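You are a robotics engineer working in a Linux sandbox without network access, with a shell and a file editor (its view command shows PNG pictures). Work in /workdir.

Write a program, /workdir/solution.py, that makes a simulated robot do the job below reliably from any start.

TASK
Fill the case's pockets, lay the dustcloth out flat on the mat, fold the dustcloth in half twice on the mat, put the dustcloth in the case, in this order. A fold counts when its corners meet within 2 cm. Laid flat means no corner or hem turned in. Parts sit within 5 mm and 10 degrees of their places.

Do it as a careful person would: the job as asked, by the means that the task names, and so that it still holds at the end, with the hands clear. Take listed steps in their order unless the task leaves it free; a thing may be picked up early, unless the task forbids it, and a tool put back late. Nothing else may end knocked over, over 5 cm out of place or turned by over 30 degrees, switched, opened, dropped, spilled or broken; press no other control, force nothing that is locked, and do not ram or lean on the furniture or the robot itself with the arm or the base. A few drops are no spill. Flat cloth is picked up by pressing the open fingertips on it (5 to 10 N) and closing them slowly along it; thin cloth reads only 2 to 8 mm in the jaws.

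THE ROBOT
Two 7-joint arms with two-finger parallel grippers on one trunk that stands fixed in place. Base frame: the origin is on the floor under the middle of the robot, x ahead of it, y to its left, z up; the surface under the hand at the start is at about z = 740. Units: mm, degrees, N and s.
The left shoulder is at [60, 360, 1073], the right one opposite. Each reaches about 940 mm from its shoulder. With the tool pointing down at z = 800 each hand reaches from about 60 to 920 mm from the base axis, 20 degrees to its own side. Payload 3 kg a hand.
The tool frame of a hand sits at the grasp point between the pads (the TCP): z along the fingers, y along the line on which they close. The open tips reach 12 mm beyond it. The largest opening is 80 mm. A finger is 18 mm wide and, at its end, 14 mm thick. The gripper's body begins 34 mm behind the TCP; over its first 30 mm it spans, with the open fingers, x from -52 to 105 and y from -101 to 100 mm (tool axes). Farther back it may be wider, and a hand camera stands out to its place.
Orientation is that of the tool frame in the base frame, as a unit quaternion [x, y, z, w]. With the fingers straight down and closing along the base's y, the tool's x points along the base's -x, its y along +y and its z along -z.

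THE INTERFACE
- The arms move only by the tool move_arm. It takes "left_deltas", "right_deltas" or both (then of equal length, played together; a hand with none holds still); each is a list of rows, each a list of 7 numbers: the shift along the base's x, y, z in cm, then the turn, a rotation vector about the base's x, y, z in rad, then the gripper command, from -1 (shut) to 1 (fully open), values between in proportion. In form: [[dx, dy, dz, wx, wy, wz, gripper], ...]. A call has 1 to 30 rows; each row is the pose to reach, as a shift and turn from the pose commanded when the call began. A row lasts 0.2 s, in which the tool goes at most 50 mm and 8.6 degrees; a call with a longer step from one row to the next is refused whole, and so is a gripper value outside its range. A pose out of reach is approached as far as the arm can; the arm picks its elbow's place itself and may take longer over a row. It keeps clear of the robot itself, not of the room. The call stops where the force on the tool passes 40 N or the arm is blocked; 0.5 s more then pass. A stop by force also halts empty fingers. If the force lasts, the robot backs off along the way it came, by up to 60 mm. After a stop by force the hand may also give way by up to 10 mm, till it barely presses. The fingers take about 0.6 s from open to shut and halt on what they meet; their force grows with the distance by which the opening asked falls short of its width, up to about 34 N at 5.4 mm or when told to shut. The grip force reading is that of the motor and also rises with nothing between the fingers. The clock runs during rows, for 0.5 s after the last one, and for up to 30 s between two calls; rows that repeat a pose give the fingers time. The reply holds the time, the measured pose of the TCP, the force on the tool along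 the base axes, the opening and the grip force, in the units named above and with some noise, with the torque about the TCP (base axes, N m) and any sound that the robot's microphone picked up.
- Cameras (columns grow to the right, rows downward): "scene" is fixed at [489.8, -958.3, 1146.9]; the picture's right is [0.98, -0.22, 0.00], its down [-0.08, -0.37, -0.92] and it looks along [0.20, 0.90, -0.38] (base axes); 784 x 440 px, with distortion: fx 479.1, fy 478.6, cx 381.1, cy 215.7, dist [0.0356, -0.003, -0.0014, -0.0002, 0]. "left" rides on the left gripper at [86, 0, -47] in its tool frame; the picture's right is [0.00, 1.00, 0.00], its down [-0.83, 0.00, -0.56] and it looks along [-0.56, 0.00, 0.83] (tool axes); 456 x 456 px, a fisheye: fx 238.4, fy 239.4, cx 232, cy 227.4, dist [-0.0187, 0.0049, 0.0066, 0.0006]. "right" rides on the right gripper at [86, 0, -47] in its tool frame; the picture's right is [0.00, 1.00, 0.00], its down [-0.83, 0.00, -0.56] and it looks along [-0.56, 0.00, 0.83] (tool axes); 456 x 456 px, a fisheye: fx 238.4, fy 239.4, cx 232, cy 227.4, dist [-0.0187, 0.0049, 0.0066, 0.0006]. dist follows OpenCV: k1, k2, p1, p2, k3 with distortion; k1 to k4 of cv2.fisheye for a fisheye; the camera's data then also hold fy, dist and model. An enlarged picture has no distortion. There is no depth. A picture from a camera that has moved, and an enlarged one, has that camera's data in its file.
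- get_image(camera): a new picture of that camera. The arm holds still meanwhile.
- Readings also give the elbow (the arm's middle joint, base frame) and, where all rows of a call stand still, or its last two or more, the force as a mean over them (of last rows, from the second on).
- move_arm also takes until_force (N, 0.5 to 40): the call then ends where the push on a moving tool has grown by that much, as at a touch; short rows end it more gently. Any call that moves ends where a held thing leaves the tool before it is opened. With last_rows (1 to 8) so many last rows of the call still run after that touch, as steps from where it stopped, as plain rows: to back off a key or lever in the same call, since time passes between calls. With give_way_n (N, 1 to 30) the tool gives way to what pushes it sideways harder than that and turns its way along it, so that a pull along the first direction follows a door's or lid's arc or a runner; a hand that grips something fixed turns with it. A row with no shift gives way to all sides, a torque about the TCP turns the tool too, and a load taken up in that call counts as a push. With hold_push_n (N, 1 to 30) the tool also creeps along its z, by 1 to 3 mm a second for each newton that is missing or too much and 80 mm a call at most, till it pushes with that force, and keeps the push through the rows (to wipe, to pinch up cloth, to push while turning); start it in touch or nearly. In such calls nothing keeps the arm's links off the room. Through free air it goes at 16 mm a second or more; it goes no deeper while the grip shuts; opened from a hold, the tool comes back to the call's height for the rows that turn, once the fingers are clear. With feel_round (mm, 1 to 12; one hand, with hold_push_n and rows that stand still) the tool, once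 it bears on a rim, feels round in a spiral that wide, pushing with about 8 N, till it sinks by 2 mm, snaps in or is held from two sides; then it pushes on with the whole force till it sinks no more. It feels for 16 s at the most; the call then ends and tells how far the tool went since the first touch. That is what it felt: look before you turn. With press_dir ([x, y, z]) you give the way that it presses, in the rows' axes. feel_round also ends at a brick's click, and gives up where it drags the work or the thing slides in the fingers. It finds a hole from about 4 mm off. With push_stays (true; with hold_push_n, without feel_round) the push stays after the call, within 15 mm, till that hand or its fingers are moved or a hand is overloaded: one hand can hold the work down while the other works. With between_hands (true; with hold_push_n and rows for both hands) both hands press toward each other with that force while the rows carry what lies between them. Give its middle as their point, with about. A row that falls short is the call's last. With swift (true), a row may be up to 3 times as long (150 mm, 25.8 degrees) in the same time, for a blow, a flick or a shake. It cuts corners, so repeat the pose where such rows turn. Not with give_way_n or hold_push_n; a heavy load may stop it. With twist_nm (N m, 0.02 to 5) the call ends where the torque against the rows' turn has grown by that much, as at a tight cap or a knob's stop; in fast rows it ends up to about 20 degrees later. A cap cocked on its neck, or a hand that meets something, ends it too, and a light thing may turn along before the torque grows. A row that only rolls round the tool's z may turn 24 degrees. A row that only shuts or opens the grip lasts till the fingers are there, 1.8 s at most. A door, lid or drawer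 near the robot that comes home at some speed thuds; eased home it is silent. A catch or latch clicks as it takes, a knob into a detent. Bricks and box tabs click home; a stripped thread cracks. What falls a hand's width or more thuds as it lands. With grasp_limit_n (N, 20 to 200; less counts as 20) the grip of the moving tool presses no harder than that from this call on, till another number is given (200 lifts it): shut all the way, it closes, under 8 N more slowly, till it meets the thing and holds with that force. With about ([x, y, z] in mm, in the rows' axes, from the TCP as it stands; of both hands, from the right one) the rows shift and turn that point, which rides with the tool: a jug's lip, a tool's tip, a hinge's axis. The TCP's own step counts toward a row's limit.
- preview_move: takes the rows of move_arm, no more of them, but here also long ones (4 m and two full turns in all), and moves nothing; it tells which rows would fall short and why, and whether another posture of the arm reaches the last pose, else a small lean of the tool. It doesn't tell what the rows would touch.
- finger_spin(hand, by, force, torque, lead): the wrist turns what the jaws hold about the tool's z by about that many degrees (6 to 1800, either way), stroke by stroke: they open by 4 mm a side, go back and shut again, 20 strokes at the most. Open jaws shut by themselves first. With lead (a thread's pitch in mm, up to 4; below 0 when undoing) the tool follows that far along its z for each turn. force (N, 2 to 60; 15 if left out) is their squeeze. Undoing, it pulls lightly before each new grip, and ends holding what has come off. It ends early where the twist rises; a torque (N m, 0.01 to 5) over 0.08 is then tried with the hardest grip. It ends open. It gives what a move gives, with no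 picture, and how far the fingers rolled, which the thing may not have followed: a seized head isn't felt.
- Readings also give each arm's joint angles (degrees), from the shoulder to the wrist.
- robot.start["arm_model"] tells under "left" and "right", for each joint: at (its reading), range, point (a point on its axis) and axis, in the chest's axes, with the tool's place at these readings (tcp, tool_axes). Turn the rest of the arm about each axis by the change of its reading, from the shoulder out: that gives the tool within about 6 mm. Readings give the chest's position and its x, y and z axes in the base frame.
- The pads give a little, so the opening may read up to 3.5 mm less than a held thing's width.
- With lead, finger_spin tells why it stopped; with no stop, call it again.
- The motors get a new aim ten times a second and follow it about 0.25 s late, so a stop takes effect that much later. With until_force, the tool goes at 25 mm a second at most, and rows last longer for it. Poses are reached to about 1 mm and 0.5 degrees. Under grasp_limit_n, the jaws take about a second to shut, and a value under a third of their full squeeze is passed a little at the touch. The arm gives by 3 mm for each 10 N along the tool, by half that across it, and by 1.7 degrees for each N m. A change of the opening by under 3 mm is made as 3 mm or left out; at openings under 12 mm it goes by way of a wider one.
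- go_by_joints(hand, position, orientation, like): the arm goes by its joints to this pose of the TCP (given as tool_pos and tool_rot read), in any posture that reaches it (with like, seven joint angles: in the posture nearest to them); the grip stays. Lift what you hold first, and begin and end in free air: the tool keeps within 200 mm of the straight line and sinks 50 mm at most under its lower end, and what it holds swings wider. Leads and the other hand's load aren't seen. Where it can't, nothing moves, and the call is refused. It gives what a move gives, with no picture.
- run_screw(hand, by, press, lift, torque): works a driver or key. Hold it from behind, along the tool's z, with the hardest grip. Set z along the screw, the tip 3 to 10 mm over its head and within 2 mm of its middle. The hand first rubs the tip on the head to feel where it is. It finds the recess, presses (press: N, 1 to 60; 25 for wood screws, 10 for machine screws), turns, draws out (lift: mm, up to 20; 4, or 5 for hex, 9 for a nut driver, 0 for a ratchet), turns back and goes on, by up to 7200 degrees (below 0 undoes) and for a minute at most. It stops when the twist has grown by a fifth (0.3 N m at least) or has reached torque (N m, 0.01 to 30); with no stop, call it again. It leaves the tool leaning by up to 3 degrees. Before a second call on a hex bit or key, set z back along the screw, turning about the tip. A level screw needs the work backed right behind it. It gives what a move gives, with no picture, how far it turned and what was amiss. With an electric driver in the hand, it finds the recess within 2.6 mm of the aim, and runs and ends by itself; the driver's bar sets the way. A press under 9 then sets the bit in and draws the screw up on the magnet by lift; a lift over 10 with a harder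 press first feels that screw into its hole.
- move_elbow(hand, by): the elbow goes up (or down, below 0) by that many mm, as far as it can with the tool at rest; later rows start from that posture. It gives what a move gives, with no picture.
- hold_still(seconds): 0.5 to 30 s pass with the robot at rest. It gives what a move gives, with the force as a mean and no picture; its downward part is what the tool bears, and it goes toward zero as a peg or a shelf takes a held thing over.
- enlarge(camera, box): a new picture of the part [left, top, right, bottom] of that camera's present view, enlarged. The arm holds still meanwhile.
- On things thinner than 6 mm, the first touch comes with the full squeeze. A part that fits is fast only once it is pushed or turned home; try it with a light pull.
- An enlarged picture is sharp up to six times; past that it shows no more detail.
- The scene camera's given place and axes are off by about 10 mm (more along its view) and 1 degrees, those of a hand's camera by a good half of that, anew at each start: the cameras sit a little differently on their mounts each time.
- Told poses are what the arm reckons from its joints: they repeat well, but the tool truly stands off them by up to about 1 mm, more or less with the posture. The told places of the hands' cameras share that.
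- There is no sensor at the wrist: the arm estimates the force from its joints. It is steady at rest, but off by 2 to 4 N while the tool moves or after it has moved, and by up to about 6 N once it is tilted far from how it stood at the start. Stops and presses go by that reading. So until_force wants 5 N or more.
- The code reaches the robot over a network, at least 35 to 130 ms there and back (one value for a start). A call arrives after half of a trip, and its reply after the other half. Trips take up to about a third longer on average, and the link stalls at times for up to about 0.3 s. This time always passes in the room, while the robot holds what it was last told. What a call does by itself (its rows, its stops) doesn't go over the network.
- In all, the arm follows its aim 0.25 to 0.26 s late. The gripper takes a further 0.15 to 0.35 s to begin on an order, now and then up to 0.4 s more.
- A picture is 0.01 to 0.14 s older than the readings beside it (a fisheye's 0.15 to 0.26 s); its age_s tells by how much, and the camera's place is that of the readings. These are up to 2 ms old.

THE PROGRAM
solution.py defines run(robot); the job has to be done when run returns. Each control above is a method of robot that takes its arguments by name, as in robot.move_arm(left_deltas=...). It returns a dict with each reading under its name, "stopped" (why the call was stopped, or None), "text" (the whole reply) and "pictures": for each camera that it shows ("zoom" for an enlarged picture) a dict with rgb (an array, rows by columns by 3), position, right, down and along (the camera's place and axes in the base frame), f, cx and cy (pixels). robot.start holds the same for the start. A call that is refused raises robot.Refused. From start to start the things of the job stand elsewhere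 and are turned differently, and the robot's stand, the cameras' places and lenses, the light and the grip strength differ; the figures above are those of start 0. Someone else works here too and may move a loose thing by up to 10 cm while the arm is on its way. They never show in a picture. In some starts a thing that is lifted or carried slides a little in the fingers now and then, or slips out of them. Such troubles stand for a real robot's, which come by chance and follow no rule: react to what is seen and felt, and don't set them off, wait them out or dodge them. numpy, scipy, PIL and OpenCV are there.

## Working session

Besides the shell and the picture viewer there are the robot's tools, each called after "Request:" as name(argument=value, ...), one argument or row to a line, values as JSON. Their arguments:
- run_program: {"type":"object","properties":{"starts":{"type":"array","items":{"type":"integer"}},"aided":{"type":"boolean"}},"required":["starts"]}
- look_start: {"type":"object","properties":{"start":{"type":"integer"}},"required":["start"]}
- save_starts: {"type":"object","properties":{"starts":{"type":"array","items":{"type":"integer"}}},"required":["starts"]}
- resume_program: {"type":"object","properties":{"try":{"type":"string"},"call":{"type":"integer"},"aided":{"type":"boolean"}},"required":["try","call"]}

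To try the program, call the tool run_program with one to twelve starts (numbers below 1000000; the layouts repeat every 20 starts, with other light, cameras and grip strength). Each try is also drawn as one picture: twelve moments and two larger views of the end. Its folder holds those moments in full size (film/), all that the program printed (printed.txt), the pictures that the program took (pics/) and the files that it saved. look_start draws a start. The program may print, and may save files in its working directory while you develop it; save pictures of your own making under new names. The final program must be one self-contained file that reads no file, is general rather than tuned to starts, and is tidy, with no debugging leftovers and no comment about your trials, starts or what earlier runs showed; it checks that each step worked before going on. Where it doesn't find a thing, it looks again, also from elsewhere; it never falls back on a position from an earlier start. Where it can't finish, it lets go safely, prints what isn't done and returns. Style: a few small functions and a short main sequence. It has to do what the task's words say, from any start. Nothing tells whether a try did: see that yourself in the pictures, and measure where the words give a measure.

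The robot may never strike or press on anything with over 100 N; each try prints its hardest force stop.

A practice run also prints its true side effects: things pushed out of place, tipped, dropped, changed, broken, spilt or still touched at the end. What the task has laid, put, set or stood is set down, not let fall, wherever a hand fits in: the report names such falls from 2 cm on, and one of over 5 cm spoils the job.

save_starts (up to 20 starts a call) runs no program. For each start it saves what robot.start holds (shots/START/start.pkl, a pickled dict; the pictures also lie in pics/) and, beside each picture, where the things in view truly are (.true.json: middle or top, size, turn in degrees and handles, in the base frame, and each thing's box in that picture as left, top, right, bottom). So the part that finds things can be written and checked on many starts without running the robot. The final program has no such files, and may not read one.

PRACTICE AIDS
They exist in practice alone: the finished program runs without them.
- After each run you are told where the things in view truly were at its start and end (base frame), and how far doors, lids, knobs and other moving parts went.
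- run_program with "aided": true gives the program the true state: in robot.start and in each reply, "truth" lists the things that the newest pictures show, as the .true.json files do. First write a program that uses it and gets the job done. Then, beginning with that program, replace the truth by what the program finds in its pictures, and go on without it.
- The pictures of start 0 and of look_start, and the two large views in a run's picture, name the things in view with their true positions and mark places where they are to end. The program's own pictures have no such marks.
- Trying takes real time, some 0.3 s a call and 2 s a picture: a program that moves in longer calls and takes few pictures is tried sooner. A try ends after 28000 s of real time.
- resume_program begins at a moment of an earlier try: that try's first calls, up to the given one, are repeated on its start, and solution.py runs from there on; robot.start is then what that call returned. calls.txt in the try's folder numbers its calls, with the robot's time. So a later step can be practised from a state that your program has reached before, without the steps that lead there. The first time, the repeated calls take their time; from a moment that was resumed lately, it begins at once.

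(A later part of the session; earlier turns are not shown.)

View /tmp/a.png

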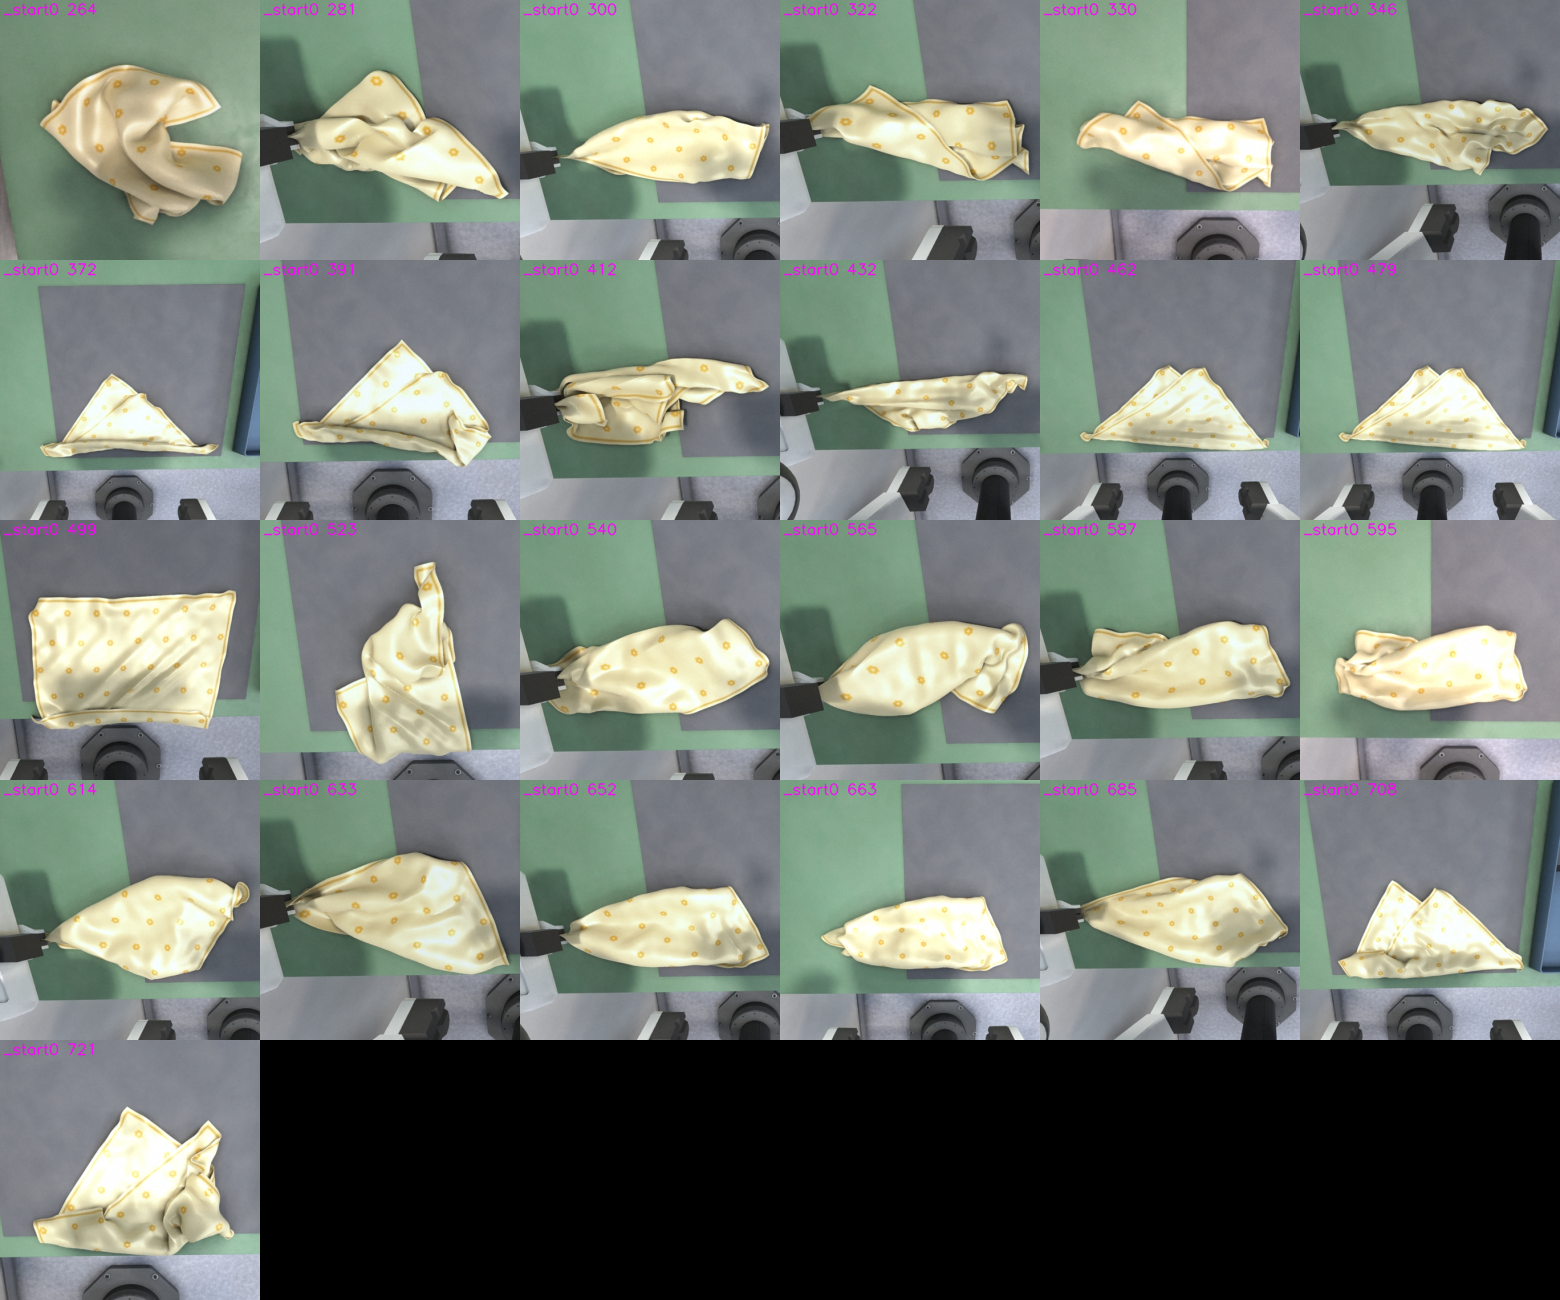

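```bash
cd /workdir && wc -l dev/src/*.py && cat dev/src/10_core.py
```

```text
  380 dev/src/10_core.py
  202 dev/src/20_things.py
  131 dev/src/30_bench.py
  298 dev/src/40_parts.py
  128 dev/src/45_hold.py
  112 dev/src/50_sight.py
  160 dev/src/60_flat.py
  163 dev/src/70_fold.py
   26 dev/src/80_main.py
 1600 total
"""Fill the kit case's pockets, spread the dustcloth, fold it twice and stow it in the case.

Lengths are in mm and angles in degrees, in the robot's base frame. A hand's attitude is (facing, lean, roll):
the compass direction of its camera side, how far the fingers lean that way, and their sideways lean.
"""
from contextlib import suppress
from dataclasses import dataclass
from functools import cached_property
from itertools import combinations

import cv2
import numpy as np
from scipy.ndimage import maximum_filter1d
from scipy.optimize import least_squares
from scipy.spatial.transform import Rotation

UP = np.array([0.0, 0.0, 1.0])
LENS = np.array([86.0, 0.0, -47.0])
CAMERA_AXES = np.array([[0, 1, 0], [-0.8275, 0, -0.5615], [-0.5615, 0, 0.8275]])
GAZE = np.array([-0.37, 0.0, 0.93])
FULL_OPENING = 80.0


class Trouble(Exception):
    """A step has failed in a way that the program cannot mend."""


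class Mishap(Exception):
    """Something has slipped or was not where it seemed, so that the step has to be taken up anew."""


class Slip(Mishap):
    """A held thing has left the fingers."""


# ---------------------------------------------------------------- geometry

def vec(*parts):
    return np.hstack(parts).astype(float)


def norm(v):
    return np.linalg.norm(v, axis=-1)


def unit(v):
    return v / np.maximum(norm(v), 1e-9)[..., None]


def heading(angle):
    return np.stack([np.cos(np.radians(angle)), np.sin(np.radians(angle)), np.zeros_like(angle)], -1)


def bearing(v):
    return np.degrees(np.arctan2(v[..., 1], v[..., 0]))


def wrap(angle, period=360):
    return (angle + period / 2) % period - period / 2


def turn(yaw, pitch=0.0, roll=0.0):
    return Rotation.from_euler("ZYX", [yaw, pitch, roll], degrees=True)


def tool_turn(attitude):
    return Rotation.from_euler("ZXY", [attitude[0], attitude[2], -attitude[1]], degrees=True) * turn(0, 0, 180)


def attitude_of(rot):
    facing, roll, pitch = (rot * turn(0, 0, 180)).as_euler("ZXY", degrees=True)
    return vec(facing, -pitch, roll)


def tipped(attitude, angle, way):
    """The attitude with the fingers swung by an angle toward a compass direction."""
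    return attitude_of(Rotation.from_rotvec(np.radians(angle) * heading(way - 90.0)) * tool_turn(attitude))


def raised(waypoint, height):
    return waypoint + vec(0, 0, height, 0, 0, 0, 0)


def lattice(xs, ys, zs):
    return np.stack(np.meshgrid(xs, ys, zs, indexing="ij"), -1).reshape(-1, 3).astype(float)


def disc(radius):
    return cv2.getStructuringElement(cv2.MORPH_ELLIPSE, (2 * radius + 1, 2 * radius + 1))


def filled_hull(shape, px):
    hull = cv2.convexHull(np.round(np.clip(px, -1e4, 1e4) * 16).astype(np.int32))
    return cv2.fillConvexPoly(np.zeros(shape[:2], np.uint8), hull, 1, shift=4) > 0


def grown(mask, radius):
    """The mask widened by so many pixels, or narrowed if below zero."""
    return (cv2.dilate if radius > 0 else cv2.erode)(mask.astype(np.uint8), disc(abs(int(radius)))) > 0


def block(x, y, z):
    """The corners of a box of this size that stands on the origin."""
    return lattice([-x / 2, x / 2], [-y / 2, y / 2], [0, z])


def rings(*levels, sides=36):
    """Points on circles about the z axis, each given as (radius, height)."""
    return np.vstack([radius * heading(np.arange(sides) * 360 / sides) + z * UP for radius, z in levels])


@dataclass
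class Pose:
    at: np.ndarray
    rot: Rotation

    def __call__(self, points):
        return np.asarray(points) @ self.rot.as_matrix().T + self.at

    def __mul__(self, other):
        return Pose(self(other.at), self.rot * other.rot)

    def inverse(self):
        return Pose(-self.rot.inv().apply(self.at), self.rot.inv())

    @property
    def yaw(self):
        return bearing(self.rot.apply([1, 0, 0]))


class Plan:
    """A level raster about a point, for pictures and heights as seen from straight above."""

    def __init__(self, centre, half_x, half_y, cell):
        self.origin, self.cell = vec(centre[0] + half_x, centre[1] + half_y, centre[2]), cell
        self.shape = int(2 * half_x / cell), int(2 * half_y / cell)

    def world(self, px):
        px = np.asarray(px, float)
        return self.origin - self.cell * np.stack([px[..., 1], px[..., 0], 0 * px[..., 0]], -1)

    def pixels(self, points):
        return (self.origin - np.asarray(points))[..., 1::-1] / self.cell

    @cached_property
    def points(self):
        return self.world(np.dstack(np.indices(self.shape)[::-1]))

    def footprint(self, points):
        return filled_hull(self.shape, self.pixels(points))


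# ---------------------------------------------------------------- cameras

class View:
    """A picture with its camera; mount is the camera's true offset (shift, rotation vector) from its told place."""

    def __init__(self, picture, mount, grey=(1, 1, 1)):
        self.rgb, self.grey = np.ascontiguousarray(picture["rgb"]), np.float32(grey)
        self.focal = vec(picture["f"], picture.get("fy", picture["f"]))
        self.centre = vec(picture["cx"], picture["cy"])
        self.dist = np.array(picture["dist"], float) if picture.get("model") == "fisheye" else None
        axes = np.array([picture["right"], picture["down"], picture["along"]], float).T
        self.told = Pose(vec(picture["position"]), Rotation.from_matrix(axes))
        self.remount(mount)

    def remount(self, mount):
        pose = self.told * Pose(mount[:3], Rotation.from_rotvec(mount[3:]))
        self.at, self.axes = pose.at, pose.rot.as_matrix()

    def pixels(self, points):
        seen = (np.asarray(points, float) - self.at) @ self.axes
        across, depth = seen[..., :2], seen[..., 2]
        if self.dist is None:
            return across / np.maximum(depth, 1e-3)[..., None] * self.focal + self.centre
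        angle = np.minimum(np.arctan2(norm(across), depth), 1.4)
        radius = angle * np.polyval(vec(self.dist[::-1], 1), angle ** 2)
        return unit(across) * radius[..., None] * self.focal + self.centre

    def own_rays(self, px):
        flat = ((np.asarray(px, float) - self.centre) / self.focal).reshape(-1, 1, 2)
        if self.dist is not None:
            flat = cv2.fisheye.undistortPoints(flat, np.eye(3), self.dist)
        return unit(np.c_[flat.reshape(-1, 2), np.ones(len(flat))])

    def rays(self, px):
        return self.own_rays(px) @ self.axes.T

    def on_level(self, px, z):
        rays = self.rays(px)
        return self.at + rays * ((z - self.at[2]) / np.minimum(rays[:, 2:], -1e-3))

    def cast(self, points, z):
        """Where the points seem to lie on a level."""
        return self.at + (points - self.at) * ((z - self.at[2]) / np.minimum(points[:, 2:] - self.at[2], -30))

    def sample(self, points, image=None):
        px = self.pixels(points).astype(np.float32)
        return cv2.remap(self.rgb if image is None else image, px[..., 0], px[..., 1], cv2.INTER_LINEAR)

    def colours(self, plan=None, blur=0.8):
        """White-balanced hue, saturation and brightness (the median being 1) of the picture or of its plan."""
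        rgb = cv2.GaussianBlur(self.rgb / self.grey, (0, 0), blur)
        hue, saturation, value = cv2.split(cv2.cvtColor(self.sample(plan.points, rgb) if plan else rgb, cv2.COLOR_RGB2HSV))
        return hue, saturation, value / np.median(value[value > 0])

    def clear(self, points):
        """Which points are in the picture and not behind the camera's own hand, if that is open."""
        ray = unit((np.asarray(points, float) - self.at) @ self.axes)
        px = self.pixels(points)
        down = np.degrees(np.arctan2(ray[..., 1], ray[..., 2]))
        inside = np.all((px > 2) & (px < vec(self.rgb.shape[1::-1]) - 3), -1)
        return inside & (ray[..., 2] > 0.57) & ((down < 9) | ((down < 31) & (np.abs(ray[..., 0]) < 0.23)))


def fit_mount(views, plan):
    """The camera offset that makes rays to the same features meet best, or None if too few features match."""
    sift, found = cv2.SIFT_create(contrastThreshold=0.015, enable_precise_upscale=True), []
    for view in views:
        grey = cv2.cvtColor(view.sample(plan.points), cv2.COLOR_RGB2GRAY)
        keys, codes = sift.detectAndCompute(grey, cv2.erode(view.clear(plan.points).astype(np.uint8), disc(4)))
        if len(keys) > 1:
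            places = plan.world([key.pt for key in keys])
            found.append((view, view.own_rays(view.pixels(places)), places, codes))
    pairs = []
    for i, (one, rays, places, codes) in enumerate(found):
        for other, other_rays, other_places, other_codes in found[:i]:
            same = [(a.queryIdx, a.trainIdx) for a, b in cv2.BFMatcher().knnMatch(codes, other_codes, k=2)
                    if a.distance < 0.75 * b.distance and norm(places[a.queryIdx] - other_places[a.trainIdx]) < 60]
            if same:
                pairs.append((one, rays[np.array(same)[:, 0]], other, other_rays[np.array(same)[:, 1]]))

    def gaps(mount):
        for view in views:
            view.remount(mount)
        normals = [np.cross(a @ one.axes.T, b @ other.axes.T) for one, a, other, b in pairs]
        return vec(*[n @ (pair[0].at - pair[2].at) / np.maximum(norm(n), 0.02) for n, pair in zip(normals, pairs)],
                   mount / [20, 20, 20, 0.04, 0.04, 0.04])

    mount = np.zeros(6)
    for scale in (3, 1, 0.4):
        mount = least_squares(gaps, mount, loss="cauchy", f_scale=scale, x_scale=[1, 1, 1, .005, .005, .005]).x
    return mount if np.sum(np.abs(gaps(mount)) < 1) > 60 else None


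# ---------------------------------------------------------------- arms

class Hand:
    """One arm with its gripper and camera. A waypoint is (x, y, z, facing, lean, roll, opening)."""

    def __init__(self, rig, name, side):
        self.rig, self.name, self.side = rig, name, side
        self.shoulder = vec(rig.readings["chest position"]) + [60, 360 * side, 0]
        self.opening, self.mount, self.grey = FULL_OPENING, np.zeros(6), np.ones(3)

    def reading(self, what):
        return np.array(self.rig.readings[f"{self.name}_{what}"], float)

    @property
    def pose(self):
        return Pose(self.reading("tool_pos"), Rotation.from_quat(self.reading("tool_rot")))

    @property
    def here(self):
        return self.waypoint(self.pose.at, attitude_of(self.pose.rot))

    def wrist_middle(self, at):
        """The facing at which the last joint is in the middle of its range."""
        return bearing(vec(at) - self.shoulder) + 135 * self.side

    def waypoint(self, at, attitude, opening=None):
        middle = self.wrist_middle(at)
        return vec(at, middle + wrap(attitude[0] - middle), attitude[1:], self.opening if opening is None else opening)

    def overreach(self, at, attitude):
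        """By how much the wrist would be farther from the shoulder than a nearly straight arm allows."""
        along = tool_turn(attitude).apply(UP)
        flange = at - 207 * along - self.shoulder
        return np.hypot(flange @ along, norm(np.cross(flange, along)) - 88) - 700

    def reaches(self, at, attitude, slack=0):
        return self.overreach(at, attitude) < slack and abs(wrap(attitude[0] - self.wrist_middle(at))) < 155

    def drawn_in(self, waypoint):
        """The waypoint, brought level toward the shoulder if it lies beyond the arm's length."""
        for _ in range(3):
            excess = max(self.overreach(waypoint[:3], waypoint[3:6]) - 18, 0)
            waypoint = vec(waypoint[:2] - excess * unit(waypoint[:2] - self.shoulder[:2]), waypoint[2:])
        return waypoint

    def is_at(self, waypoint):
        askew = (tool_turn(waypoint[3:6]) * self.pose.rot.inv()).magnitude()
        return norm(self.pose.at - waypoint[:3]) < 8 and np.degrees(askew) < 3

    def toward(self, at=None, attitude=None, opening=None):
        here = self.here
        return self.waypoint(here[:3] if at is None else at, here[3:6] if attitude is None else attitude, opening)

    def go(self, at=None, attitude=None, opening=None, **options):
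        return self.rig.move({self: [self.toward(at, attitude, opening)]}, **options)

    def raise_elbow(self):
        """Brings the elbow back up if it has wandered sideways, toward the wall or the joints' limits."""
        for _ in range(3):
            if abs(self.reading("joint angles")[2]) > 10:
                self.rig.readings, self.rig.rested = self.rig.robot.move_elbow(hand=self.name, by=200), False
                say("elbow", self.name, self.reading("joint angles"))

    def gazing(self, target, distance, attitude):
        """The waypoint from which the camera sees the target well clear of the fingers."""
        return self.waypoint(target - tool_turn(attitude).apply(LENS + distance * GAZE), attitude)

    def look(self, around=None):
        """A picture from the hand at rest: the whole view, or the part that holds the given points, enlarged."""
        if not self.rig.rested:
            self.rig.rest(0.5)
        if around is None:
            picture = self.rig.robot.get_image(camera=self.name)["pictures"][self.name]
        else:
            lens = self.rig.robot.start["pictures"][self.name]
            axes = self.pose.rot * Rotation.from_matrix(CAMERA_AXES.T)
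            px = View({**lens, "position": self.pose(LENS), **dict(zip(("right", "down", "along"), axes.as_matrix().T))},
                      self.mount).pixels(around)
            side = min(lens["rgb"].shape[:2])
            half = np.clip(np.ptp(px, axis=0).max() / 2, 40, side / 2)
            middle = np.clip((px.min(0) + px.max(0)) / 2, half, side - half)
            box = [int(edge) for edge in vec(middle - half, middle + half)]
            picture = self.rig.robot.enlarge(camera=self.name, box=box)["pictures"]["zoom"]
        return View(picture, self.mount, self.grey)


class Rig:
    """The robot with its latest readings."""

    def __init__(self, robot):
        self.robot, self.readings, self.rested = robot, robot.start, False
        self.left, self.right = Hand(self, "left", 1), Hand(self, "right", -1)
        self.hands = self.left, self.right

    def other(self, hand):
        return self.left if hand is self.right else self.right

    def rest(self, seconds):
        self.readings, self.rested = self.robot.hold_still(seconds=seconds), True

    def play(self, rows, **options):
        """Runs the hands through their waypoints, one a row; tells whether they got through without the touch asked for."""
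        deltas = {}
        for hand, points in rows.items():
            pose = hand.pose
            deltas[hand.name + "_deltas"] = [
                vec((p[:3] - pose.at) / 10, (tool_turn(p[3:6]) * pose.rot.inv()).as_rotvec(),
                    np.clip(2 * p[6] / FULL_OPENING - 1, -1, 1)).tolist() for p in points]
            hand.opening = points[-1][6]
        try:
            self.readings, self.rested = self.robot.move_arm(**deltas, **options), False
        except self.robot.Refused as refusal:
            raise Mishap(refusal) from refusal
        stop = self.readings["stopped"]
        if stop and "left the tool" in stop:
            raise Slip(stop)
        if stop and ("its limit" in stop or not options.keys() & {"until_force", "feel_round"}):
            raise Mishap(stop)
        return not stop

    def move(self, paths, speed=40.0, spin=6.5, **options):
        """Moves the hands together along paths with equally many waypoints, at speed mm and spin degrees a row."""
        corners = np.array([[hand.here, *path] for hand, path in paths.items()]).swapaxes(0, 1)
        rows = []
        for start, end in zip(corners, corners[1:]):
            way = end - start
            swing = np.hypot(np.abs(way[:, 3]) + np.abs(way[:, 5]), way[:, 4])
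            count = int(np.ceil(max(norm(way[:, :3]).max() / speed, swing.max() / spin, 1)))
            rows += [[hand.drawn_in(w) for hand, w in zip(paths, start + way * k / count)] for k in range(1, count + 1)]
        for chunk in np.array_split(np.array(rows), -(-len(rows) // 30)):
            if not self.play(dict(zip(paths, chunk.swapaxes(0, 1))), **options):
                return False
            if "hold_push_n" not in options and not all(hand.is_at(w) for hand, w in zip(paths, chunk[-1])):
                raise Mishap("a pose was out of reach")
        return True
```

```bash
cd /workdir && cat dev/src/45_hold.py dev/src/50_sight.py
```

```text
# ---------------------------------------------------------------- holding the cloth

HOVER_Z, PINCH_OPENING = 860.0, 44.0
PRESSING = {"press_dir": [0, 0, -1]}


@dataclass
class Pinch:
    """Where and how the fingers are set on the cloth; a wider second try moves that place inward."""
    at: np.ndarray
    attitude: tuple
    inward: np.ndarray = 0.0

    def waypoint(self, hand, opening=PINCH_OPENING):
        at = self.at + self.inward * (opening - PINCH_OPENING) / 2
        return standing(hand, vec(at[:2], TABLE_Z), self.attitude, opening)


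def has_cloth(hand):
    return hand.opening == 0 and hand.reading("width") > 0.6


def with_tips_at(hand, point, attitude):
    return hand.waypoint(point - tool_turn(attitude).apply(12 * UP), attitude, 0)


def standing(hand, point, attitude, opening):
    """The waypoint that has the fingertips' lowest edge on a point."""
    return hand.waypoint(point - tool_turn(attitude).apply([-9 * np.sign(attitude[1]), 0, 12]), attitude, opening)


def outward(hand):
    return vec(90 * hand.side, 0, 0)


def aside(hand):
    return hand.waypoint(vec(490, 310 * hand.side, 1020), (60 * hand.side, 0, 0))


def hover(rig, goals):
    """Takes empty hands up, across and down to their waypoints."""
    def lifted(waypoint):
        return raised(waypoint, max(HOVER_Z - waypoint[2], 0))

    for hand in goals:
        hand.raise_elbow()
    rig.move({hand: [lifted(hand.here), lifted(goal), goal] for hand, goal in goals.items()})


def together(*stations):
    """The paths of both hands through stations that each give a waypoint for either hand."""
    return {hand: [station[hand] for station in stations] for hand in stations[0]}


def shut_pressing(rig, hands, push, drift=0.0):
    """Shuts the fingers slowly while they press on the cloth, and lifts them a little."""
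    def rows(hand, width):
        return [hand.toward(hand.pose.at + drift * min(step, width) / 2, opening=max(width - step, 0) * (width > 12))
                for step in steps]

    for _ in range(5):
        steps = vec(0, 0, 0, np.arange(0, max(hand.reading("width") for hand in hands) + 8, 4))
        with suppress(Slip):
            rig.play({hand: rows(hand, hand.reading("width")) for hand in hands}, hold_push_n=push, **PRESSING)
            break
    with suppress(Slip):
        rig.play({hand: [hand.toward(hand.pose.at + z * UP, opening=0) for z in (5, 10, 15, 20)] for hand in hands})
    say("shut", *[(hand.name, float(hand.reading("width"))) for hand in hands])


def pinch(rig, pinches):
    """Pinches the cloth with hands that are already over their places, and again more widely where one gets none."""
    for opening, push in (PINCH_OPENING, 9), (54, 10), (64, 10):
        goals = {hand: place.waypoint(hand, opening) for hand, place in pinches.items() if not has_cloth(hand)}
        rig.move({hand: [raised(goal, 22)] * 3 + [raised(goal, 10)] for hand, goal in goals.items()}, speed=15)
        rig.move({hand: [goal] for hand, goal in goals.items()}, speed=1.5, until_force=6)
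        shut_pressing(rig, goals, push)
        if all(map(has_cloth, pinches)):
            return
    raise Mishap("the cloth would not be pinched")


def plan_pinch(bench, hand, at, way, inward):
    """A pinch with the camera side toward a compass direction, or as near to it as reach and room allow, or None."""
    heights = bench.heights(6)
    for twist in 0, 20, -20, 180, 40, -40, 160, 200, 140, 220:
        for lean in 0, 12, 24, -15:
            place = Pinch(at, (way + twist, lean, 0), inward)
            low = raised(place.waypoint(hand), 6)
            hull = Pose(low[:3], tool_turn(low[3:6]))(hand_points(PINCH_OPENING))
            if hand.reaches(low[:3], low[3:6], 5) and bench.overlap(heights, hull) <= 0:
                return place
    return None


def tip_pinch(bench, hand, tip):
    inward = -heading(tip.way)
    return plan_pinch(bench, hand, tip.at + 31 * inward, tip.way, inward)


def grasp(rig, pinches):
    say("grasp", *[(hand.name, vec(place.at[:2], place.attitude[:2]).round()) for hand, place in pinches.items()])
    hover(rig, {hand: raised(place.waypoint(hand), 60) for hand, place in pinches.items()})
    pinch(rig, pinches)


def release(rig, hands, away=(0, 0, 15), opening=40):
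    """Opens the fingers, draws them off the cloth and lifts them."""
    rig.move({hand: [hand.toward(opening=opening)] * 3 + [hand.toward(hand.pose.at + away + z * UP, opening=opening) for z in (0, 60)]
              for hand in hands}, speed=12)


def put_down(bench):
    """After a mishap: clears the free hands away, and lets what the others still hold down on the mat."""
    rig = bench.rig
    holders = [hand for hand in rig.hands if has_cloth(hand)]
    for hand in set(rig.hands) - set(holders):
        with suppress(Mishap):
            rig.move({hand: [hand.toward(opening=50)] * 3 + [hand.toward(hand.pose.at + [-40 * (hand.pose.at[0] < bench.edge_x), 0, 10])]})
        with suppress(Mishap):
            hover(rig, {hand: aside(hand)})
    if holders:
        shift = vec(690, bench.lane, 0) - np.mean([hand.pose.at for hand in holders], 0)
        with suppress(Mishap):
            rig.move({hand: [hand.toward(vec(hand.pose.at[:2], max(hand.pose.at[2], 900)))] +
                      [hand.toward(vec((hand.pose.at + shift)[:2] + [x, 0], z)) for x, z in ((30, 950), (-30, 790))]
                      for hand in holders}, speed=20)
        release(rig, holders)
# ---------------------------------------------------------------- seeing the cloth

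SHORT_SIDE, LONG_SIDE = 293.0, 350.0
cloth_yellow = tinted(46, 30, 0.11)


@dataclass(eq=False)
class Tip:
    """A point where the cloth's outline juts out, and the direction in which it points."""
    at: np.ndarray
    way: float


class Cloth:
    """The cloth as one picture shows it, taken as lying at the plan's level."""

    def __init__(self, view, plan, outline_px):
        self.view, self.plan = view, plan
        self.mask = cv2.fillPoly(np.zeros(plan.shape, np.uint8), [outline_px], 1)
        ring = plan.world(np.vstack([outline_px, outline_px[:1]]))
        run = vec(0, np.cumsum(norm(np.diff(ring, axis=0))))
        self.outline = np.transpose([np.interp(np.arange(0, run[-1], 2.0), run, axis) for axis in ring.T])
        self.area = self.mask.sum() * plan.cell ** 2
        self.middle = plan.world(np.argwhere(self.mask).mean(0)[::-1])

    def covers(self, points):
        px = np.clip(np.round(self.plan.pixels(points)).astype(int), 0, np.array(self.plan.shape[::-1]) - 1)
        return self.mask[px[..., 1], px[..., 0]] > 0

    def farthest(self, way):
        return self.outline[np.argmax(self.outline @ heading(way))]

    @cached_property
    def tips(self):
        ahead, behind = (unit(np.roll(self.outline, step, 0) - self.outline) for step in (-18, 18))
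        inward = unit(ahead + behind)
        sharpness = np.where(self.covers(self.outline + 6 * inward), (ahead * behind).sum(1), -1)
        sharpest = (sharpness == maximum_filter1d(sharpness, 21, mode="wrap")) & (sharpness > -0.62)
        return [Tip(at, bearing(-way)) for at, way in zip(self.outline[sharpest], inward[sharpest])]

    def hem_between(self, one, other):
        """The share of the way between two tips along which the hem's stripe can be followed, and that course."""
        along, steps = unit(other.at - one.at), np.arange(15, norm(other.at - one.at) - 15, 2.0)
        offsets = np.arange(-45.0, 46)
        band = one.at + steps[:, None, None] * along + offsets[:, None] * np.cross(UP, along)
        rgb = cv2.GaussianBlur(self.view.sample(band) / self.view.grey, (0, 0), 0.7)
        pale = rgb[..., 2] / np.maximum(rgb[..., 0], 1e-3)
        stripe = np.clip((np.minimum(np.roll(pale, 4, 1), np.roll(pale, -4, 1)) - pale - 0.03) / 0.05, 0, 1)
        totals = [np.where(np.abs(offsets) < 18, stripe[0], -np.inf)]
        for row in stripe[1:] * self.covers(band[1:]):
            totals.append(row + maximum_filter1d(totals[-1], 3))
        course = [np.argmax(np.where(np.abs(offsets) < 18, totals[-1], -np.inf))]
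        for total in totals[-2::-1]:
            course.append(np.argmax(np.where(np.abs(offsets - offsets[course[-1]]) < 2, total, -np.inf)))
        return totals[-1][course[0]] / len(steps), band[np.arange(len(steps)), course[::-1]]

    def fit(self, size):
        """The pose of the rectangle of this size (along x, along y) that fits the outline best, and the widest gap."""
        def gaps(x, points):
            return (np.abs(Pose(self.middle + vec(x[:2], 0), turn(x[2])).inverse()(points)[:, :2]) - vec(size) / 2).max(1)

        best = min((least_squares(gaps, [0, 0, yaw], args=(self.outline[::3],), loss="soft_l1") for yaw in (0, -40, 40, 80)),
                   key=lambda fit: fit.cost).x
        pose = Pose(self.middle + vec(best[:2], 0), turn(wrap(best[2], 180)))
        corner_gaps = norm(pose(block(*size, 0))[:, None] - self.outline).min(1)
        return pose, max(np.abs(gaps(best, self.outline)).max(), corner_gaps.max() - 2)


def find_cloth(view, plan, hidden):
    """The largest yellow patch outside the hidden part of the plan, or None."""
    rgb = view.sample(plan.points)
    yellow = (cloth_yellow(*view.colours(plan)) | (rgb[..., :2].min(-1) > 245)) & ~hidden
    if yellow.sum() * plan.cell ** 2 < 5000:
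        return None
    red = np.float32(rgb[..., 0])
    yellow &= red > 0.35 * np.percentile(red[yellow], 90)
    brighter_side = 2 * red > cv2.dilate(red, disc(4)) + cv2.erode(red, disc(4))
    found = blobs(grown(yellow, -3) | yellow & brighter_side, least=5000 / plan.cell ** 2)
    return Cloth(view, plan, max(found, key=cv2.contourArea)) if found else None


def out_of_sight(bench, view, plan, other_hand):
    """The part of a plan where other yellow things may show: the leaflet, the wall, the pockets and the other hand."""
    pockets = bench.case(block(135, 250, 95) + [107, 0, 0])
    hidden = (plan.points[..., 0] > bench.mat.at[0] + 205) | (plan.points[..., 1] > bench.wall_y)
    for points in pockets, other_hand.pose(hand_points(0)):
        hidden |= plan.footprint(view.cast(points, plan.origin[2]))
    return hidden


def see_cloth(bench, near):
    """Looks for the cloth from above with a free hand, first near the given point and then elsewhere."""
    rig, spots = bench.rig, [near] + [bench.mat.at + [-30, y, 0] for y in (0, 300, -330, 150, -150)]
    for _ in range(9):
        spot = vec(np.clip(spots.pop(0)[:2], [660, bench.case.at[1]], [770, bench.wall_y - 220]), bench.mat.at[2] + 1)
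        hand = rig.left if has_cloth(rig.right) or (spot[1] > 140 and not has_cloth(rig.left)) else rig.right
        other, plan = rig.other(hand), Plan(spot, 290, 380, 1.0)
        goals = {hand: hand.gazing(spot, 380, (0, 20, 0)), other: aside(other)}
        hover(rig, {hand: vec(goal[:6], FULL_OPENING) for hand, goal in goals.items() if not has_cloth(hand)})
        view = hand.look()
        cloth = find_cloth(view, plan, out_of_sight(bench, view, plan, other))
        if cloth and (has_cloth(other) or abs(cloth.middle[1] - spot[1]) < 110 or not spots or norm(cloth.middle - near) < 30):
            view = hand.look(surroundings(cloth.outline, 20))
            bench.cloth = find_cloth(view, plan, out_of_sight(bench, view, plan, other)) or cloth
            say("cloth", bench.cloth.middle, round(bench.cloth.area / 1025), tcloth() and (tcloth()[0].astype(int).tolist(), tcloth()[1], tgaps()))
            return bench.cloth
        if cloth:
            near = cloth.middle
            spots.insert(0, near)
        if not spots:
            break
    raise Trouble("the dustcloth was not found")
```

```bash
cd /workdir && cat dev/src/60_flat.py
```

```text
# ---------------------------------------------------------------- laying the cloth flat

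def trail(bench, hand):
    """Lifts the cloth clear with one hand and draws it out along the table, so that a corner trails last."""
    rig, side = bench.rig, hand.side
    start, end = bench.lane - 80 * side, bench.lane + (330 if side > 0 else -200)
    hanging = tipped(outward(hand), 30, -45 * side)
    hover(rig, {rig.other(hand): aside(rig.other(hand))})
    rig.move({hand: [hand.toward(hand.pose.at + 120 * UP), hand.waypoint(vec(620, start + 120 * side, 1210), hanging),
                     hand.waypoint(vec(630, start, 1200), hanging)]}, speed=25)
    rig.rest(1.0)
    rig.move({hand: [hand.waypoint(vec(660, end, 790), outward(hand))]}, speed=22)


def abreast(bench, spacing, x, z):
    return {hand: hand.waypoint(vec(x, bench.lane + hand.side * spacing / 2, z), outward(hand)) for hand in bench.rig.hands}


def stretch(bench, z):
    """Lifts the cloth with both hands and draws them apart till it is taut. Gives their spacing."""
    rig = bench.rig
    spacing = norm(rig.left.pose.at - rig.right.pose.at) - 10
    rig.move(together({hand: hand.toward(hand.pose.at + 50 * UP) for hand in rig.hands},
                      abreast(bench, spacing, 690, 920), abreast(bench, spacing, 770, z)), speed=20)
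    rig.move(together(abreast(bench, spacing + 110, 770, z)), speed=2, until_force=6)
    rig.rest(1.0)
    say("stretch", spacing + 10, norm(rig.left.pose.at - rig.right.pose.at), rig.left.reading("width"), rig.right.reading("width"))
    if not all(map(has_cloth, rig.hands)):
        raise Slip("the cloth slipped as it was stretched")
    return norm(rig.left.pose.at - rig.right.pose.at) - 4


def pinch_any(bench, tips, hands):
    """Pinches the first of the tips that one of the hands can get at. Gives that hand."""
    for tip in tips:
        for hand in hands:
            place = tip_pinch(bench, hand, tip)
            if place:
                if len(hands) > 1:
                    hover(bench.rig, {bench.rig.other(hand): aside(bench.rig.other(hand))})
                grasp(bench.rig, {hand: place})
                return hand
    raise Mishap("no tip of the cloth is in reach")


def open_by_diagonal(bench, cloth):
    """Gets hold of two opposite corners and lays the cloth down doubled, so that all four corners show."""
    rig, tips = bench.rig, sorted(cloth.tips, key=lambda tip: tip.at[0])
    for _ in range(3):
        hand = pinch_any(bench, tips, rig.hands)
        trail(bench, hand)
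        cloth = see_cloth(bench, vec(700, bench.lane - 20 * hand.side, 0))
        tips = sorted(cloth.tips, key=lambda tip: -norm(tip.at - hand.pose.at))
        say("tail", *[vec(tip.at[:2], tip.way, norm((tip.at - hand.pose.at)[:2])) for tip in tips[:2]])
        if tips and norm((tips[0].at - hand.pose.at)[:2]) > 380:
            pinch_any(bench, tips[:1], [rig.other(hand)])
            spacing = stretch(bench, 1010)
            rig.move(together(abreast(bench, spacing, 785, 950), abreast(bench, spacing, 590, 765)), speed=18)
            release(rig, rig.hands)
            return
        release(rig, [hand])


def corner_pinch(bench, hand, cloth, tip, along, inward):
    """A pinch across the hem at a corner that lies open, or else None."""
    for inset in 11, 18:
        start, way = tip.at + inset * along, bearing(-along)
        if cloth.covers(start - 4 * along + np.arange(12, 66, 6)[:, None] * inward).all():
            place = plan_pinch(bench, hand, start + 31 * inward, way, inward)
            return place if place and abs(place.attitude[0] - way) < 25 else None
    return None


def plan_hem(bench, cloth):
    """The best pinches at the ends of a long hem that lies on top, and whether both ends lie open; or None."""
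    plans = []
    for ends in combinations(sorted(cloth.tips, key=lambda tip: -tip.at[1]), 2):
        span = ends[0].at - ends[1].at
        if 300 < norm(span) < 370 and span[1] > 0.55 * norm(span):
            share, course = cloth.hem_between(*ends)
            across = np.cross(UP, unit(span))
            across *= np.sign(cloth.covers(course + 30 * across).mean() - cloth.covers(course - 30 * across).mean() + 1e-3)
            pinches, open_ends = {}, 0
            for hand, tip, stripe in zip(bench.rig.hands, ends, (course, course[::-1])):
                along = unit(stripe[25] - stripe[3])
                inward = np.cross(UP, along) * np.sign(np.cross(UP, along) @ across)
                place = corner_pinch(bench, hand, cloth, tip, along, inward)
                pinches[hand], open_ends = place or tip_pinch(bench, hand, tip), open_ends + bool(place)
            say("hem", ends[0].at[:2], ends[1].at[:2], round(float(share), 2), norm(span), open_ends, all(pinches.values()))
            if share > 0.75 and all(pinches.values()):
                plans.append((share + 0.2 * open_ends + norm(span) / 150, pinches, open_ends == 2 and norm(span) > 335))
    return max(plans, key=lambda plan: plan[0])[1:] if plans else None


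def slide(bench, corners, goals, inset):
    """Presses on the cloth by its left and right corner, inset along x, and slides these to their goals."""
    def pressing(points):
        return {hand: standing(hand, vec(point[0] + inset, point[1] - 45 * hand.side, bench.mat.at[2] - 0.8), (0, 22, 0), 0)
                for hand, point in zip(rig.hands, points)}

    rig, start, end = bench.rig, pressing(corners), pressing(goals)
    say("slide", np.array(corners)[:, :2].ravel(), np.array(goals)[:, :2].ravel())
    hover(rig, {hand: raised(start[hand], 14) for hand in rig.hands})
    rig.move(together(start, start), speed=2)
    say("press", rig.left.reading("contact_force"), rig.right.reading("contact_force"))
    rig.move(together(end, end), speed=8)
    say("slid", rig.left.reading("contact_force"), rig.right.reading("contact_force"))
    rig.move({hand: [raised(end[hand], 30)] for hand in rig.hands}, speed=10)


def hem_corners(pose, end):
    """The left and the right corner of the flat cloth's near (-1) or far (1) hem."""
    return pose([[end * SHORT_SIDE / 2, side * LONG_SIDE / 2, 0] for side in (1, -1)])


def slide_flat(bench, pose, goal):
    """Draws the flat cloth to a new pose by the hem that leads."""
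    end = 1 if goal.at[0] > pose.at[0] else -1
    slide(bench, hem_corners(pose, end), hem_corners(goal, end), -25 if end > 0 else 65)


def flat_place(bench):
    return Pose(vec(bench.mat.at[0] - 17, bench.lane, bench.mat.at[2]), turn(0))


def lay_by_hem(bench, pinches, neat):
    """Hangs the cloth from a long hem and lays it down. Held neatly, it is let go with that hem hanging over the table's
    edge, where the pinched creases fall open, and is then drawn back onto the mat."""
    rig, edge = bench.rig, bench.edge_x
    grasp(rig, pinches)
    spacing = stretch(bench, 1065)
    neat = neat and spacing > 305
    way = [(770, 1020), (edge + 5, 790), (edge - 45, 755)] if neat else [(790, 1030), (edge + 20, 770)]
    rig.move(together(*[abreast(bench, spacing, x, z) for x, z in way]), speed=20)
    release(rig, rig.hands, (-20, 0, 30), 50)
    if neat:
        cloth = see_cloth(bench, flat_place(bench).at)
        slide(bench, [cloth.farthest(45), cloth.farthest(-45)], hem_corners(flat_place(bench), 1), -25)


def lay_flat(bench):
    """Works on the cloth till it lies flat and square on the mat. Gives its pose."""
    for _ in range(12):
        cloth = see_cloth(bench, bench.cloth.middle if bench.cloth else bench.mat.at + [-30, 300, 0])
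        pose, gap = cloth.fit((SHORT_SIDE, LONG_SIDE))
        over_mat = (np.abs(bench.mat.inverse()(cloth.outline)[:, :2]) - vec(MAT_SIZE) / 2).max()
        say("flat?", gap, pose.at, pose.yaw, over_mat)
        try:
            if gap < 9 and abs(pose.yaw) < 25:
                if over_mat < -3:
                    return pose
                slide_flat(bench, pose, flat_place(bench))
            elif hem := plan_hem(bench, cloth):
                lay_by_hem(bench, *hem)
            else:
                open_by_diagonal(bench, cloth)
        except Mishap as mishap:
            say("mishap", mishap)
            put_down(bench)
    raise Trouble("the dustcloth could not be laid flat")
```

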